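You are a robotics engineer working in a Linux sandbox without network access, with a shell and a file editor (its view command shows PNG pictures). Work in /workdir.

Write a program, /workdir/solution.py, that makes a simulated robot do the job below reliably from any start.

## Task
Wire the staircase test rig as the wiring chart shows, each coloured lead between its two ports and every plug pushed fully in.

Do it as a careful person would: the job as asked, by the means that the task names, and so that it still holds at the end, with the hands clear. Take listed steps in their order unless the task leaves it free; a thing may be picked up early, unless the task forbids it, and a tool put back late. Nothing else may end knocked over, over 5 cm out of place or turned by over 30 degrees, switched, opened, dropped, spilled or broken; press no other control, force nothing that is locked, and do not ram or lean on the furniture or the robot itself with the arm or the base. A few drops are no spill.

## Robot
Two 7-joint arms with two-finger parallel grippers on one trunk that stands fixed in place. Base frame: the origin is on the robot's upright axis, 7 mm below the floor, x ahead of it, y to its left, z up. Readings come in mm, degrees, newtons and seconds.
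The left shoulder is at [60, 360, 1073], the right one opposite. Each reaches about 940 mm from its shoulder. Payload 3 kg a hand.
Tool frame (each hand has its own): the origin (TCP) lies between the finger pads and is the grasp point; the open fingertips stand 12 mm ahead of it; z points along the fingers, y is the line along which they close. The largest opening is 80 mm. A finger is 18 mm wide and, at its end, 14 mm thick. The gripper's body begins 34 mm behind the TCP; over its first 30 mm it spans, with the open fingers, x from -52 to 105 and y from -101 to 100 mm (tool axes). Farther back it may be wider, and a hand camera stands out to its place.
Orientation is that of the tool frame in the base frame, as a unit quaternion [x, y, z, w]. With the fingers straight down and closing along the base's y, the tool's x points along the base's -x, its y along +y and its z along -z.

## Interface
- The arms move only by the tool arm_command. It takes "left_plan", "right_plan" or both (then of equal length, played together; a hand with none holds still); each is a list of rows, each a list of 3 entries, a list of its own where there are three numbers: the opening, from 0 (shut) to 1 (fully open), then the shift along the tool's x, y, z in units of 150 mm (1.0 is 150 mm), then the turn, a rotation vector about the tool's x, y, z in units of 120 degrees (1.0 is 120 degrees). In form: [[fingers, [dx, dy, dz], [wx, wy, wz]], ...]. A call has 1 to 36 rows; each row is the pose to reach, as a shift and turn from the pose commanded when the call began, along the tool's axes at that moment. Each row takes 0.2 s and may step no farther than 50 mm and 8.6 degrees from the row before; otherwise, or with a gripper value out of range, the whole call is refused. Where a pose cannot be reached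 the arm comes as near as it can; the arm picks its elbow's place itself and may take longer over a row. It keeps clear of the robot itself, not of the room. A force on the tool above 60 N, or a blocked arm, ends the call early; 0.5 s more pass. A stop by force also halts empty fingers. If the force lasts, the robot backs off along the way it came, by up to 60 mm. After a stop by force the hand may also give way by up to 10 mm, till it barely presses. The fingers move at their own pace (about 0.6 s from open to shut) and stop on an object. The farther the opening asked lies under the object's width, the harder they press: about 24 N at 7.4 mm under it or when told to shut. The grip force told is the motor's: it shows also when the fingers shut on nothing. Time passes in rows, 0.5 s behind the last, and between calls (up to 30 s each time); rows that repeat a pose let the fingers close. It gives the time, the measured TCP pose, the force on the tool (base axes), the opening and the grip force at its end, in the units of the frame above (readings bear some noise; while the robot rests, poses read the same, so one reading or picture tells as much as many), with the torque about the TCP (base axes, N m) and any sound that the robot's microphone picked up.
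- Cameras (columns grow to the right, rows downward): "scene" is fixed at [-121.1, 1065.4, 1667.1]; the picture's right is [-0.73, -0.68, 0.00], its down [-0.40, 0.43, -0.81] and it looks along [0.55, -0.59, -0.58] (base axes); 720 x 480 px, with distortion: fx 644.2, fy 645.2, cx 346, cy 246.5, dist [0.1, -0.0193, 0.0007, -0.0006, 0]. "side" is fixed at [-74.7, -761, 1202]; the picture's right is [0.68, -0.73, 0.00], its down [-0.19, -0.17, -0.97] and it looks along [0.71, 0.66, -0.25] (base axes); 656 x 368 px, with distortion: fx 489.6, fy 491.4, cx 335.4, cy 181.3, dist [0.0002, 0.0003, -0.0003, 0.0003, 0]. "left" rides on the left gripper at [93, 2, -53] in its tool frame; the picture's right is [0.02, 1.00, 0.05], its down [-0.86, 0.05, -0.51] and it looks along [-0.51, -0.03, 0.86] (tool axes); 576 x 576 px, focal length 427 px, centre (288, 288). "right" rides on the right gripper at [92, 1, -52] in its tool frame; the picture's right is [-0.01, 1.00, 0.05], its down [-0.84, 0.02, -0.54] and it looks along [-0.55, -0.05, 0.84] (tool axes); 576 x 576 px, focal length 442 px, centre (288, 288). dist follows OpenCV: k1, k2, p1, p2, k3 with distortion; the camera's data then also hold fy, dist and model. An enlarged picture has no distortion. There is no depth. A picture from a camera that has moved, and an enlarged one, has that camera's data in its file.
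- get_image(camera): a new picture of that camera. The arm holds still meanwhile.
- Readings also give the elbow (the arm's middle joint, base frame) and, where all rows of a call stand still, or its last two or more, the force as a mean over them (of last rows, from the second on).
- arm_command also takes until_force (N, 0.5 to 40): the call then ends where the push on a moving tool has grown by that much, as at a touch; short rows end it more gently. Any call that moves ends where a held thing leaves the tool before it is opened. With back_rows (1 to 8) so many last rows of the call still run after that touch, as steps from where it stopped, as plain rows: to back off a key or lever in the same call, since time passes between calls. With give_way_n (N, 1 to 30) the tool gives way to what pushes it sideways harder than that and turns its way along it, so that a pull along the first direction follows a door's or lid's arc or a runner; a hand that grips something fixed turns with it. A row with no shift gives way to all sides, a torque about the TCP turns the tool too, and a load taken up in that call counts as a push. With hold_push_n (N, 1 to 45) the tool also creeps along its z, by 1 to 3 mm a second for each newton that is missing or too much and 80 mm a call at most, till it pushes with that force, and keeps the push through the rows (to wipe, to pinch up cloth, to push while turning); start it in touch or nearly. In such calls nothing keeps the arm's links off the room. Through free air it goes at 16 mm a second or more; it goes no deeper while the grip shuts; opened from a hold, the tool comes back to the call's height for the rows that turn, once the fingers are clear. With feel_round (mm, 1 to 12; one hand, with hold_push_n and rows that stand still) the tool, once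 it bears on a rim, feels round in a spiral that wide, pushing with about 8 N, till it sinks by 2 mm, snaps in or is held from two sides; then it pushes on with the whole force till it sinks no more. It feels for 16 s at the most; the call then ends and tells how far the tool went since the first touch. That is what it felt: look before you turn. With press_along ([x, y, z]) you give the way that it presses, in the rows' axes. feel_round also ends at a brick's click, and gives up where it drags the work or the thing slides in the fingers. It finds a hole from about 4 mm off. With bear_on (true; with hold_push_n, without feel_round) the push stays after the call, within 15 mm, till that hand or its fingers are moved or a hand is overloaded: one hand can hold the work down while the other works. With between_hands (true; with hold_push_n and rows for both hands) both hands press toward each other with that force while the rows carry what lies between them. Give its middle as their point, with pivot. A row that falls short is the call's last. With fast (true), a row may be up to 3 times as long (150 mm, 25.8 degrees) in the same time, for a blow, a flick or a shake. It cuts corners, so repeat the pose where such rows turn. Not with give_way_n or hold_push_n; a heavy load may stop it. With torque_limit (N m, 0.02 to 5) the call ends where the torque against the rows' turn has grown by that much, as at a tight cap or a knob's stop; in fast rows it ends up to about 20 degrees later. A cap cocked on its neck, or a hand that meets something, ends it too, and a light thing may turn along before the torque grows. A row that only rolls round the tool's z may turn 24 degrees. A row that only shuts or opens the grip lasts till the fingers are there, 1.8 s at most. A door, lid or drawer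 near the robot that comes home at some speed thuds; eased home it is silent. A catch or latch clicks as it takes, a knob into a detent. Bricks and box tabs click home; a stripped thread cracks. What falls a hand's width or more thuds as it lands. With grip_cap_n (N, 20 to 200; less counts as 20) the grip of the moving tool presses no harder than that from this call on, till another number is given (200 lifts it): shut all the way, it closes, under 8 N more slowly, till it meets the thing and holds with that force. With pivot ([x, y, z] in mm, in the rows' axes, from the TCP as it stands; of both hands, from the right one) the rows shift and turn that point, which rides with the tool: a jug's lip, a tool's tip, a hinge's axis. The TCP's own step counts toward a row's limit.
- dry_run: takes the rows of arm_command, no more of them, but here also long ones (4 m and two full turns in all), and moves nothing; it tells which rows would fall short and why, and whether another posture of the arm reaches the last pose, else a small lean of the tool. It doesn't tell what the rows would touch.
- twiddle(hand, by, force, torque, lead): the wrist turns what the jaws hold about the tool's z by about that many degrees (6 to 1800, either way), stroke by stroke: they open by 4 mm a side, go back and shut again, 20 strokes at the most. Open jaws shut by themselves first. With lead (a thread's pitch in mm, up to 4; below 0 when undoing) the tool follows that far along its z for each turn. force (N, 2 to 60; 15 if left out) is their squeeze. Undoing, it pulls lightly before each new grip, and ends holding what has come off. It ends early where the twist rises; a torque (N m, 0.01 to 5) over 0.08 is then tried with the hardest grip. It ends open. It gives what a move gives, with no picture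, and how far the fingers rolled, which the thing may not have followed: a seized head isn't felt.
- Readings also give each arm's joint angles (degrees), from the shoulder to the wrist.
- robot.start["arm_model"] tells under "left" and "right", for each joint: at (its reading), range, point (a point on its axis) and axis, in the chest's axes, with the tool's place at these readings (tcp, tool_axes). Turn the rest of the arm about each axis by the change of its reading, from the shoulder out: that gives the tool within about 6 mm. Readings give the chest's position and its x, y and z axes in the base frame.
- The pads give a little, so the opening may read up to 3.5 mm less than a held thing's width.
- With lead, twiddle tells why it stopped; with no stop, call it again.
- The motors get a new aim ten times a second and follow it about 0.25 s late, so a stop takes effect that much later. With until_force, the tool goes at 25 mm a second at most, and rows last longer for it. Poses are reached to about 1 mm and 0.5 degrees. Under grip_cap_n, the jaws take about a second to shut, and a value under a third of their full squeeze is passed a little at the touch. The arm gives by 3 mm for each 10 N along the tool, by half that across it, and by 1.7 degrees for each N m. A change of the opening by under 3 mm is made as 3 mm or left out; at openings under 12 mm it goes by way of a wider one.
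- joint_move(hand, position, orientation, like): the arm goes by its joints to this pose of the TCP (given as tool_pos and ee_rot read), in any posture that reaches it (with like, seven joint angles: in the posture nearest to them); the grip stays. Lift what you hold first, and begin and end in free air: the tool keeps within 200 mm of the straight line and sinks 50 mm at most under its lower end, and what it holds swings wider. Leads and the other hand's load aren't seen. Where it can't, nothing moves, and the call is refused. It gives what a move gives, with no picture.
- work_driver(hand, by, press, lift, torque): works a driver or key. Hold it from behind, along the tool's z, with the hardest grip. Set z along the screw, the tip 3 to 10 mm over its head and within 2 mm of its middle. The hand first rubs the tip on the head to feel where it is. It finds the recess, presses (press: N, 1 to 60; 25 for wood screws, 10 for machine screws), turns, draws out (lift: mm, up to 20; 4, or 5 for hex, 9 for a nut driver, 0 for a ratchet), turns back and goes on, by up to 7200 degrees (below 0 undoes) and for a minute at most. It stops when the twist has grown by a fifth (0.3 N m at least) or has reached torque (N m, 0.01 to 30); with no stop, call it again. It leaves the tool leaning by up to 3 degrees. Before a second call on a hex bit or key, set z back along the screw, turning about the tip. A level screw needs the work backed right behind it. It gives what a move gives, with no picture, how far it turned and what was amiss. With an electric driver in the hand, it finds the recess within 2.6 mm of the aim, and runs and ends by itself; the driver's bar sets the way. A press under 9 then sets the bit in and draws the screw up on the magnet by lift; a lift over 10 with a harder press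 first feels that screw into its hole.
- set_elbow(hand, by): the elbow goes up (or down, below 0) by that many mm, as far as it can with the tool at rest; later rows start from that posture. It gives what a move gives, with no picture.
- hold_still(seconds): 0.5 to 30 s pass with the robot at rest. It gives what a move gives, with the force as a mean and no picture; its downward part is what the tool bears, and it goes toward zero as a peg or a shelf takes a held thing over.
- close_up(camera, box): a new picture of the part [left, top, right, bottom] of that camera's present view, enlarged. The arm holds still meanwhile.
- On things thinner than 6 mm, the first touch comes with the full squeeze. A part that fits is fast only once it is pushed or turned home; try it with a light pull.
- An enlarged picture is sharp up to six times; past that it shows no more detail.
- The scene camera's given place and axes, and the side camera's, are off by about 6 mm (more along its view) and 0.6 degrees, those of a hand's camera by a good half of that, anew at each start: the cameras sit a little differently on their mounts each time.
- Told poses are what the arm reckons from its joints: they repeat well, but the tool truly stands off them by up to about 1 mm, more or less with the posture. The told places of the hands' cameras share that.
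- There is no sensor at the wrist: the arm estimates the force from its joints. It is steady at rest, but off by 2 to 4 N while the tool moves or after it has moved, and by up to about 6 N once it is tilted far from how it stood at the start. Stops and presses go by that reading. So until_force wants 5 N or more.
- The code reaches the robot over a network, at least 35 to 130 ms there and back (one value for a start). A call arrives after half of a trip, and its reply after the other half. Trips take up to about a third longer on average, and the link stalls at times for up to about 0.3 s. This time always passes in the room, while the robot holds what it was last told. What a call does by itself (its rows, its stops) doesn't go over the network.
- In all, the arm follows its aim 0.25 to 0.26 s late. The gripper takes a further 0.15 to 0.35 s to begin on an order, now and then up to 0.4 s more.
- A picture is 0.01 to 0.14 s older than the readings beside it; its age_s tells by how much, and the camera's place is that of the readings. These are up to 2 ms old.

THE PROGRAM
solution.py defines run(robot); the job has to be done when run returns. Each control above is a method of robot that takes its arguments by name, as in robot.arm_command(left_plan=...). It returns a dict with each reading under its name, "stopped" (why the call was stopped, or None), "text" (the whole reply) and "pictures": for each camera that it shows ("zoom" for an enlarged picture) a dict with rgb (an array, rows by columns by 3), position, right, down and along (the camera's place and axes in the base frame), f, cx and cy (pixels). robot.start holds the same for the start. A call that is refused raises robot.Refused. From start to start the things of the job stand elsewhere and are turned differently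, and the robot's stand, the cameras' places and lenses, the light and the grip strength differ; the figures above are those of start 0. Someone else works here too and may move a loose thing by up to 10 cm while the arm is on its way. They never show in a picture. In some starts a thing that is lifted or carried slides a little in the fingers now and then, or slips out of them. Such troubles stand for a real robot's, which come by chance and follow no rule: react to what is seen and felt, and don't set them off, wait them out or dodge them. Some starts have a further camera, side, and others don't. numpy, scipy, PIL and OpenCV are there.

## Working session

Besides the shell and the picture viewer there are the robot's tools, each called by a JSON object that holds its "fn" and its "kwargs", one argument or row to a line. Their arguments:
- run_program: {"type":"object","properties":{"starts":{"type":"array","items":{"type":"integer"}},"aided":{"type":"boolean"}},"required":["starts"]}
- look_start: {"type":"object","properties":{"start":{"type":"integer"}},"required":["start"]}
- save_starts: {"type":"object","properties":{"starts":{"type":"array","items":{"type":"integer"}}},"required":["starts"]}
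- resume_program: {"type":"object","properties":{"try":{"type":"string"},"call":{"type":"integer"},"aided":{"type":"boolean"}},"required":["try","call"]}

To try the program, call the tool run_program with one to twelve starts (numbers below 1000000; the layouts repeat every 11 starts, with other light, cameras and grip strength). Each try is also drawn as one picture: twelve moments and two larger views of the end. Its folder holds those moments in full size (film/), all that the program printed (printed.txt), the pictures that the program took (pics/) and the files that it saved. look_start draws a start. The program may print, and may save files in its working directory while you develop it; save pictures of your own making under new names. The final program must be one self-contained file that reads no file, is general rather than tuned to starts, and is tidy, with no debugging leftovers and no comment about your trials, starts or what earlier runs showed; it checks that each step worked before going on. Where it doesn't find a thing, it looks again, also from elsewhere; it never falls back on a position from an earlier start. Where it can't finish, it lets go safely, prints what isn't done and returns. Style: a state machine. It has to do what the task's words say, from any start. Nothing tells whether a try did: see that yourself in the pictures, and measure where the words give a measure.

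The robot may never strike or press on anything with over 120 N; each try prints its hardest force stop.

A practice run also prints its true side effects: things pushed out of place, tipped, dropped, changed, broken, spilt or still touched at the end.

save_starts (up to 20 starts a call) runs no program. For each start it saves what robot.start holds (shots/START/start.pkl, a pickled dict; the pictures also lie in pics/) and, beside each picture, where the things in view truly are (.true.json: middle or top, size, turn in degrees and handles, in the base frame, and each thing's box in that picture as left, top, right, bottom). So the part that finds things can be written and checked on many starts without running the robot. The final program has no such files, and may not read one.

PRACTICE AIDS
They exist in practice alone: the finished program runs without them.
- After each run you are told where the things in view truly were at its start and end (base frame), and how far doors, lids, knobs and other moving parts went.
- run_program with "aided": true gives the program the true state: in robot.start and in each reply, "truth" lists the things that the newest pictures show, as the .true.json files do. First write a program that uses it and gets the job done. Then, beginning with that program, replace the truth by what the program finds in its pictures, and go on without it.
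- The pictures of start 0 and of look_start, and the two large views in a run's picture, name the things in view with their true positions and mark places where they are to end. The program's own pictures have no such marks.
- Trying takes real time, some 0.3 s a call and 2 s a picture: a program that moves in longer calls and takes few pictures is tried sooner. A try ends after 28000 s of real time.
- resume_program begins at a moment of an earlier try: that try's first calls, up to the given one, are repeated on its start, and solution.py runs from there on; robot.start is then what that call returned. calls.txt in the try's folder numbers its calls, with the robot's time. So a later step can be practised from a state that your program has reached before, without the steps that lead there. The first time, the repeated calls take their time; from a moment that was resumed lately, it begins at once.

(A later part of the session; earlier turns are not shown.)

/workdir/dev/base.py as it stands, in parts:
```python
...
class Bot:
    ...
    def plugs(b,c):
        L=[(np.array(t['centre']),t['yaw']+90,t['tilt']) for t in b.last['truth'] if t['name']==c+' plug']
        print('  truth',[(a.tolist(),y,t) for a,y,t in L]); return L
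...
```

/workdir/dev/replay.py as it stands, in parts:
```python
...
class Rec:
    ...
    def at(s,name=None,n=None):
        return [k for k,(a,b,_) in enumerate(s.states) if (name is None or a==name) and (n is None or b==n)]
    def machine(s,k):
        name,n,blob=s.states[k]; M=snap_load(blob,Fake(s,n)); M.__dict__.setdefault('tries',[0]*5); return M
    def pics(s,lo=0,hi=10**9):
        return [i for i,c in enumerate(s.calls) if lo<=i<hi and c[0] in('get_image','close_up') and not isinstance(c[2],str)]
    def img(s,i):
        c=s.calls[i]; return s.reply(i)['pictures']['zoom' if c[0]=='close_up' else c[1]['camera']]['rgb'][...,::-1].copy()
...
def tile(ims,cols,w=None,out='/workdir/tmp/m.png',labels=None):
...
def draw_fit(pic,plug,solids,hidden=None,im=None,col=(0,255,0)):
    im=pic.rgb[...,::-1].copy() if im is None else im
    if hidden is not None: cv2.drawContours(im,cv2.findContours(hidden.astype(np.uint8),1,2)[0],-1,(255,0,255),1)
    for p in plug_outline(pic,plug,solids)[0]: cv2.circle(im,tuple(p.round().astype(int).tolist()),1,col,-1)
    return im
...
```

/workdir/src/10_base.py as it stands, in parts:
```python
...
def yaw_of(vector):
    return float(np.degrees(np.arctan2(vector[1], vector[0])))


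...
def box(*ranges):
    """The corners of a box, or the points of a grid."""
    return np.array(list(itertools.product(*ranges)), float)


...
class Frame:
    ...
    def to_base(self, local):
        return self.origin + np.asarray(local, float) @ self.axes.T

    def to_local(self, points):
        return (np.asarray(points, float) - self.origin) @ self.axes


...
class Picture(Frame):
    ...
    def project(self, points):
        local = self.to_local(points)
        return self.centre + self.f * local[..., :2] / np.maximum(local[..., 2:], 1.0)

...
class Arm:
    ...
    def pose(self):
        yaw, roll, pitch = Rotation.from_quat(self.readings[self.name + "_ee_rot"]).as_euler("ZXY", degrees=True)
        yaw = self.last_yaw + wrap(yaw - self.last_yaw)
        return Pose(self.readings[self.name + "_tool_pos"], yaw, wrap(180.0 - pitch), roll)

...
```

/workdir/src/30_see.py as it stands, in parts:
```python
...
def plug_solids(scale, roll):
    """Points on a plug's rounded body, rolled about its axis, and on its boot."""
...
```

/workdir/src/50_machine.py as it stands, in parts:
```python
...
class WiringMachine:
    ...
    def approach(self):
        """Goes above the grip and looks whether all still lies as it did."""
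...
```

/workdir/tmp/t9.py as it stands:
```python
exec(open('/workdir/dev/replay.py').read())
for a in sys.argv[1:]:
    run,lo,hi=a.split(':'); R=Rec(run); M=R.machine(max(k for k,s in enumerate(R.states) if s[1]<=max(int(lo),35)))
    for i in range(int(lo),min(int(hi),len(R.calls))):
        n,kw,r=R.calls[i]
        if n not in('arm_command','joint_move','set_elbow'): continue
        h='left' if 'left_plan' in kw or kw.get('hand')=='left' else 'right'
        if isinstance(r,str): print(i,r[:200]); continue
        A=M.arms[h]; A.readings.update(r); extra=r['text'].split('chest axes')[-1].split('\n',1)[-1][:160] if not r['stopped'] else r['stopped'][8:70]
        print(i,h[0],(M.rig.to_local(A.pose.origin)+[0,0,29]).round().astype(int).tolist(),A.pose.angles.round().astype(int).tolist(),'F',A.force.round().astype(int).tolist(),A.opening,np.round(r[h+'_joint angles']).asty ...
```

View /workdir/tmp/m.png

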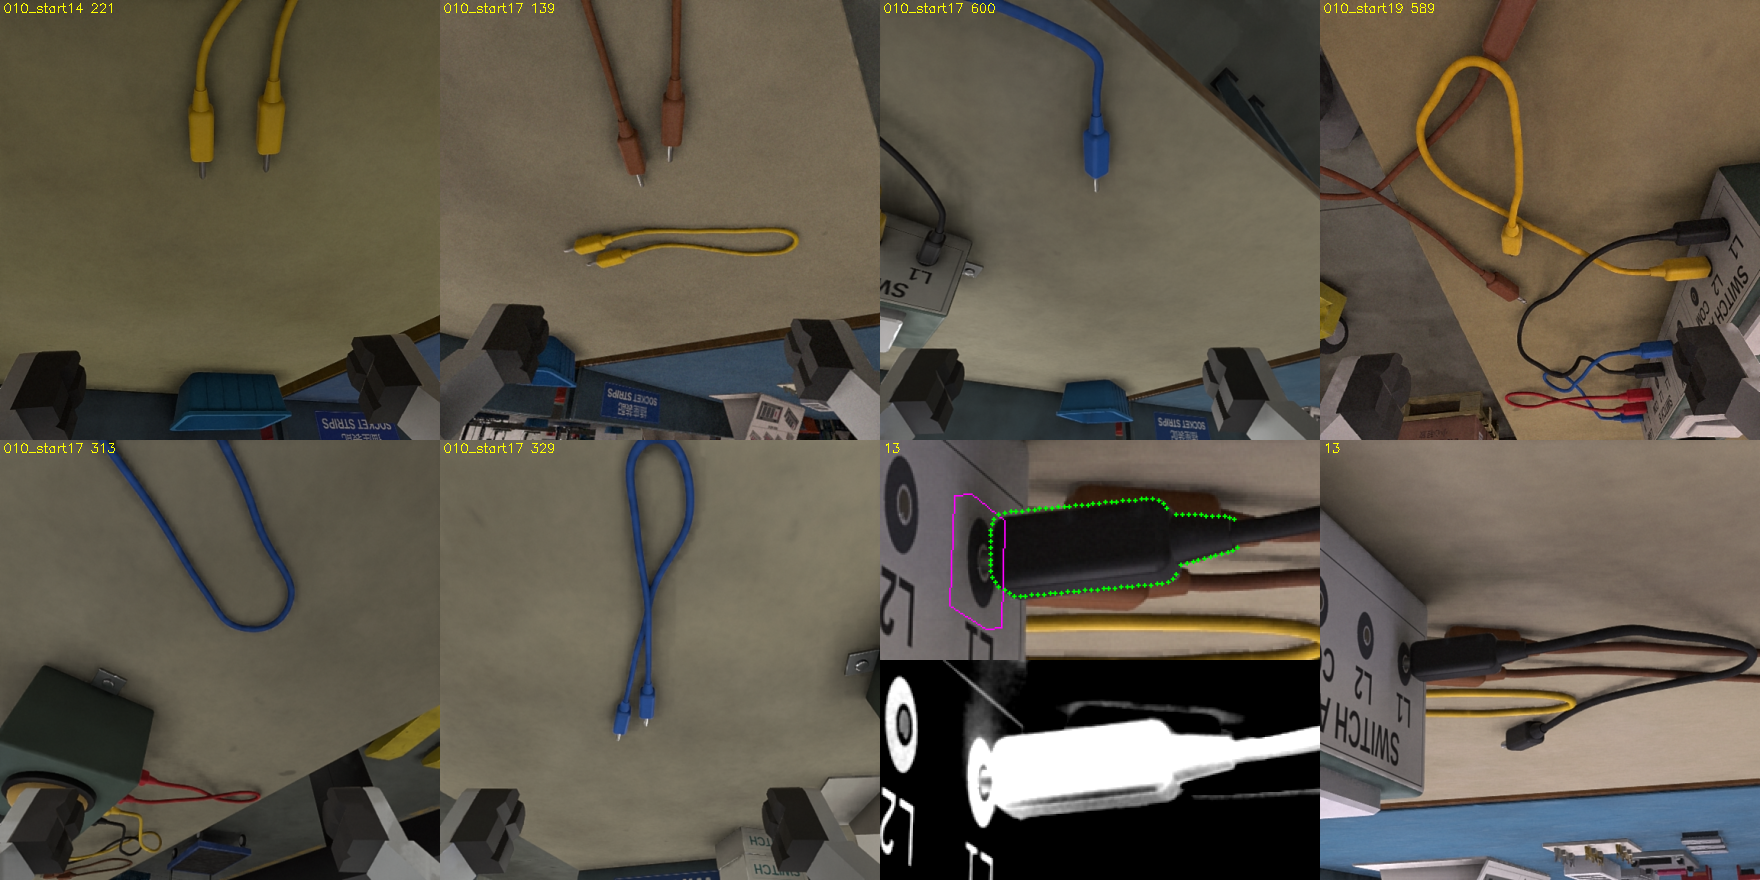

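```bash
cd /workdir && ls runs/010_start13; cat tmp/t5.py; python3 tmp/t5.py 010_start13 010_start14; python3 tmp/t9.py 010_start13:48:75 | cut -c1-150; cat > tmp/a1.py <<'E'
exec(open('/workdir/dev/replay.py').read())
ims=[];lab=[]
for run,n in (('010_start14',220),('010_start17',138)):
    R=Rec(run); k=R.at('approach',n)[0]; M=R.machine(k); old=M.job.plug
    _e=M.enter
    def enter(p):
        global PIC; PIC=p; _e(p)
    M.enter=enter; print(M.approach().__name__)
    im=PIC.rgb[...,::-1].copy()
    for p in M.map.plugs[M.job.colour]: draw_fit(PIC,p,plug_solids(M.rig.scale,0),None,im); print(M.rig.to_local(p.origin),yaw_of(p.axes[:,0]),p is old)
    j=M.job
    for s in (1,-1): cv2.polylines(im,[cv2.convexHull(PIC.project(j.pose.to_base(box((-9,9),(s*j.opening/2,s*(j.opening/2+14)),[12]))).astype(np.int32))],True,(200,0,200),1)
    ims.append(im); lab.append(run); print(M.arms['left'].mount,M.arms['left'].rig.bench,M.rig.bench,M.rig.scale)
for run in ('010_start13','010_start14','010_start11','010_start19'):
    R=Rec(run); k=R.at('check_seat')[0]; i=R.pics(R.states[k][1])[0]; ims.append(R.img(i)[180:400,0:260]); lab.append(run)
tile(ims,3,480,labels=lab)
E
python3 tmp/a1.py
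```

```text
calls.txt
film
film.png
pics
printed.txt
record.pkl
solution.py
exec(open('/workdir/dev/replay.py').read())
for run in sys.argv[1:]:
    R=Rec(run)
    for k in R.at('push'):
        M=R.machine(k); n=R.states[k][1]; h=M.arm.name; out=[]
        for i in range(n-1,n+3):
            r=R.calls[i][2]; M.arm.readings.update(r); out.append(f"d {M.depth():.1f} F {-M.arm.force@M.rig.inward:.0f} op {M.arm.opening} {'S' if r['stopped'] else '-'}")
        print(run,n,M.port,f"{M.rig.scale*15:.1f}",R.calls[n][2][h+'_gripper_force'],' | '.join(out))
if len(sys.argv)<6: print(R.calls[n][2]['text'][:700])
010_start13 63 0 15.3 54.5 d 4.1 F 1 op 11.6 S | d 11.7 F 0 op 11.6 S | d 11.6 F -0 op 22.4 - | d 12.4 F 1 op 22.4 -
010_start13 70 0 15.3 54.7 d 11.6 F 0 op 4.8 - | d 11.8 F 4 op 4.8 S | d 11.9 F 0 op 21.8 - | d 11.4 F 1 op 21.8 -
010_start13 77 0 15.3 54.8 d 13.2 F 1 op 5.1 - | d 13.3 F 6 op 5.1 S | d 13.3 F 1 op 22.1 - | d 13.4 F 0 op 22.1 -
010_start14 54 0 14.9 54.5 d 3.8 F -2 op 11.2 S | d 14.1 F 35 op 11.2 - | d 14.0 F 9 op 11.2 - | d 14.0 F 0 op 22.2 -
010_start14 80 5 14.9 53.8 d 6.5 F 6 op 11.2 - | d 14.2 F 5 op 11.2 S | d 14.3 F -1 op 22.2 - | d 14.4 F -1 op 22.2 -
010_start14 135 2 14.9 53.9 d 2.9 F 1 op 11.2 S | d 13.9 F 36 op 11.2 - | d 13.9 F 10 op 11.2 - | d 14.0 F 0 op 22.2 -
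010_start14 193 3 14.9 54.0 d 3.2 F 2 op 11.2 S | d 14.4 F 37 op 11.2 - | d 14.3 F 10 op 11.2 - | d 14.4 F 1 op 22.2 -
010_start14 257 1 14.9 53.7 d 3.3 F 2 op 11.2 S | d 14.2 F 37 op 11.2 - | d 14.2 F 7 op 11.2 - | d 14.2 F -0 op 22.2 -
010_start14 332 6 14.9 54.1 d 4.1 F 1 op 11.2 S | d 14.5 F 35 op 11.2 - | d 14.5 F 12 op 11.2 - | d 14.4 F 3 op 22.2 -
010_start14 405 8 14.9 54.0 d 3.7 F 1 op 11.2 S | d 14.4 F 8 op 11.2 S | d 14.3 F -2 op 11.2 - | d 14.3 F 3 op 22.2 -
010_start14 494 9 14.9 53.2 d 3.6 F 4 op 11.2 S | d 14.4 F 37 op 11.2 - | d 14.3 F 10 op 11.2 - | d 14.3 F 3 op 22.2 -
010_start14 520 4 14.9 53.7 d 3.2 F 3 op 11.2 S | d 14.2 F 9 op 11.2 S | d 14.1 F 1 op 11.2 - | d 12.7 F 2 op 22.2 -
010_start14 528 4 14.9 54.5 d 13.5 F 2 op 5.3 - | d 13.5 F 39 op 5.1 - | d 13.5 F 11 op 5.3 - | d 13.5 F 2 op 22.0 -
010_start14 536 4 14.9 54.4 d 13.6 F 2 op 5.3 - | d 13.6 F 37 op 5.3 - | d 13.6 F 10 op 5.3 - | d 13.6 F 1 op 22.2 -
clock: 1102.2
left_tool_pos: [619.2, 201.2, 857.5]
left_ee_rot: [0.611, 0.749, -0.163, 0.198]
left_wrist_force: [1.0, -0.9, 2.0]
left_wrist_torque: [0.07, 0.38, 0.04]
left_opening: 79.6
left_gripper_force: 0.0
left_joint angles: [6.6, 23.2, 6.3, 124.1, 52.9, 31.4, -112.1]
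left_elbow: [257.1, 328.0, 1331.0]
right_tool_pos: [672.2, -51.6, 773.2]
right_ee_rot: [0.003, 0.997, -0.001, 0.078]
right_wrist_force: [-37.5, -8.9, 11.5]
right_wrist_torque: [-0.26, 0.11, 0.1]
right_opening: 5.3
right_gripper_force: 54.4
right_joint angles: [23.3, 46.0, 3.8, 99.1, -14.7, 27.7, 38.7]
right_elbow: [318.7, -242.9, 1233.1]
right joints allow a turn about the tool's z of: [120.0, -270.0]
chest position: [-1.1,
48 l [-84, 191, 48] [-7, 18, 0] F [0, 3, -1] 11.6 [39, 42, -11, 109, -3, 13, 28] 
49 r [-102, -53, 115] [71, 28, 0] F [-1, 1, -1] 79.9 [39, 24, -25, 127, 70, 35, -114] 
51 l [-44, 192, 36] [-7, 19, 0] F [0, 1, -2] 11.6 [36, 48, -9, 99, -2, 16, 26] 
52 l [-42, 192, 36] [-7, 18, 0] F [-1, 1, -1] 11.6 [35, 48, -8, 98, -2, 17, 25] 
53 l [-41, 191, 36] [-7, 18, 0] F [-2, 0, -1] 11.6 [35, 49, -8, 98, -2, 17, 25] in row 5 (left hand): the force on the tool changed by as much
54 l [-43, 192, 38] [-7, 18, 0] F [-1, 0, -2] 11.6 [36, 48, -9, 99, -2, 16, 26] 
55 l [-43, 192, 38] [-7, 18, 0] F [0, 1, -2] 11.6 [36, 48, -9, 99, -2, 17, 26] 
56 l [-41, 192, 38] [-7, 18, 0] F [-2, 1, -1] 11.6 [36, 48, -9, 98, -2, 17, 26] in row 6 (left hand): the force on the tool changed by as much
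57 l [-43, 191, 35] [-7, 18, 0] F [1, 2, -1] 11.6 [36, 48, -9, 99, -2, 16, 26] 
58 l [-43, 192, 35] [-7, 18, 0] F [1, 1, -1] 11.6 [36, 48, -9, 99, -2, 16, 26] 
59 l [-40, 192, 35] [-7, 18, 0] F [0, 2, -1] 11.6 [35, 49, -9, 98, -2, 16, 26] in row 6 (left hand): the force on the tool changed by as much
60 l [-43, 194, 37] [-7, 18, 0] F [-1, 2, -1] 11.6 [35, 48, -8, 99, -2, 16, 25] 
61 l [-44, 194, 36] [-7, 18, 0] F [-1, 1, 0] 11.6 [36, 48, -9, 99, -2, 16, 26] 
62 l [-35, 194, 36] [-7, 18, 0] F [-1, 0, -2] 11.6 [35, 49, -8, 97, -2, 18, 25] in row 13 (left hand): the force on the tool changed by as muc
63 l [-28, 194, 36] [-7, 17, 0] F [0, 1, 0] 11.6 [34, 50, -8, 94, -2, 20, 25] in row 21 (left hand): the force on the tool changed by as muc
64 l [-28, 194, 35] [-7, 18, 0] F [1, 1, -1] 22.4 [35, 50, -8, 95, -2, 19, 25] 
65 l [-27, 194, 130] [-7, 18, 0] F [-1, 0, -1] 22.4 [35, 39, -9, 98, -3, 26, 24] 
67 l [-50, 192, 129] [-7, 10, 0] F [0, 2, -1] 22.4 [33, 38, -6, 98, 0, 35, 22] 
68 l [-51, 192, 35] [-7, 10, 0] F [-1, 1, -1] 22.4 [32, 48, -5, 95, 0, 28, 22] 
69 l [-51, 193, 36] [-7, 10, 0] F [0, 3, -1] 4.8 [32, 48, -5, 95, 0, 28, 22] 
70 l [-51, 192, 36] [-7, 9, 0] F [-4, 4, 2] 4.8 [32, 48, -5, 94, 0, 29, 22] in row 13 (left hand): the force on the tool changed by as muc
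71 l [-51, 193, 36] [-7, 9, 0] F [0, 0, 0] 21.8 [32, 48, -5, 94, 0, 29, 22] 
72 l [-51, 192, 130] [-7, 10, 0] F [-1, 0, -2] 21.8 [33, 38, -6, 98, 0, 36, 22] 
74 l [-51, 192, 130] [-7, 10, 0] F [0, 0, -1] 21.8 [33, 38, -5, 98, 0, 36, 22] 
grip
[-26.96 434.01 -22.84] 28.999999999999996 False
[ -7.1  403.12 -22.84] 25.0 False
[-1.41 -1.88  0.72 -0.18 -0.09  0.04] 738.6062941384746 738.4410891909242 0.9931067116873556
grip
[-94.56 376.94 -22.5 ] 51.00000000000001 False
[-62.89 382.42 -22.5 ] 61.00000000000001 False
[-0.59  2.74  4.78 -0.1   0.61 -0.64] 729.5538134520395 731.2864843024807 0.9780954668719095
```

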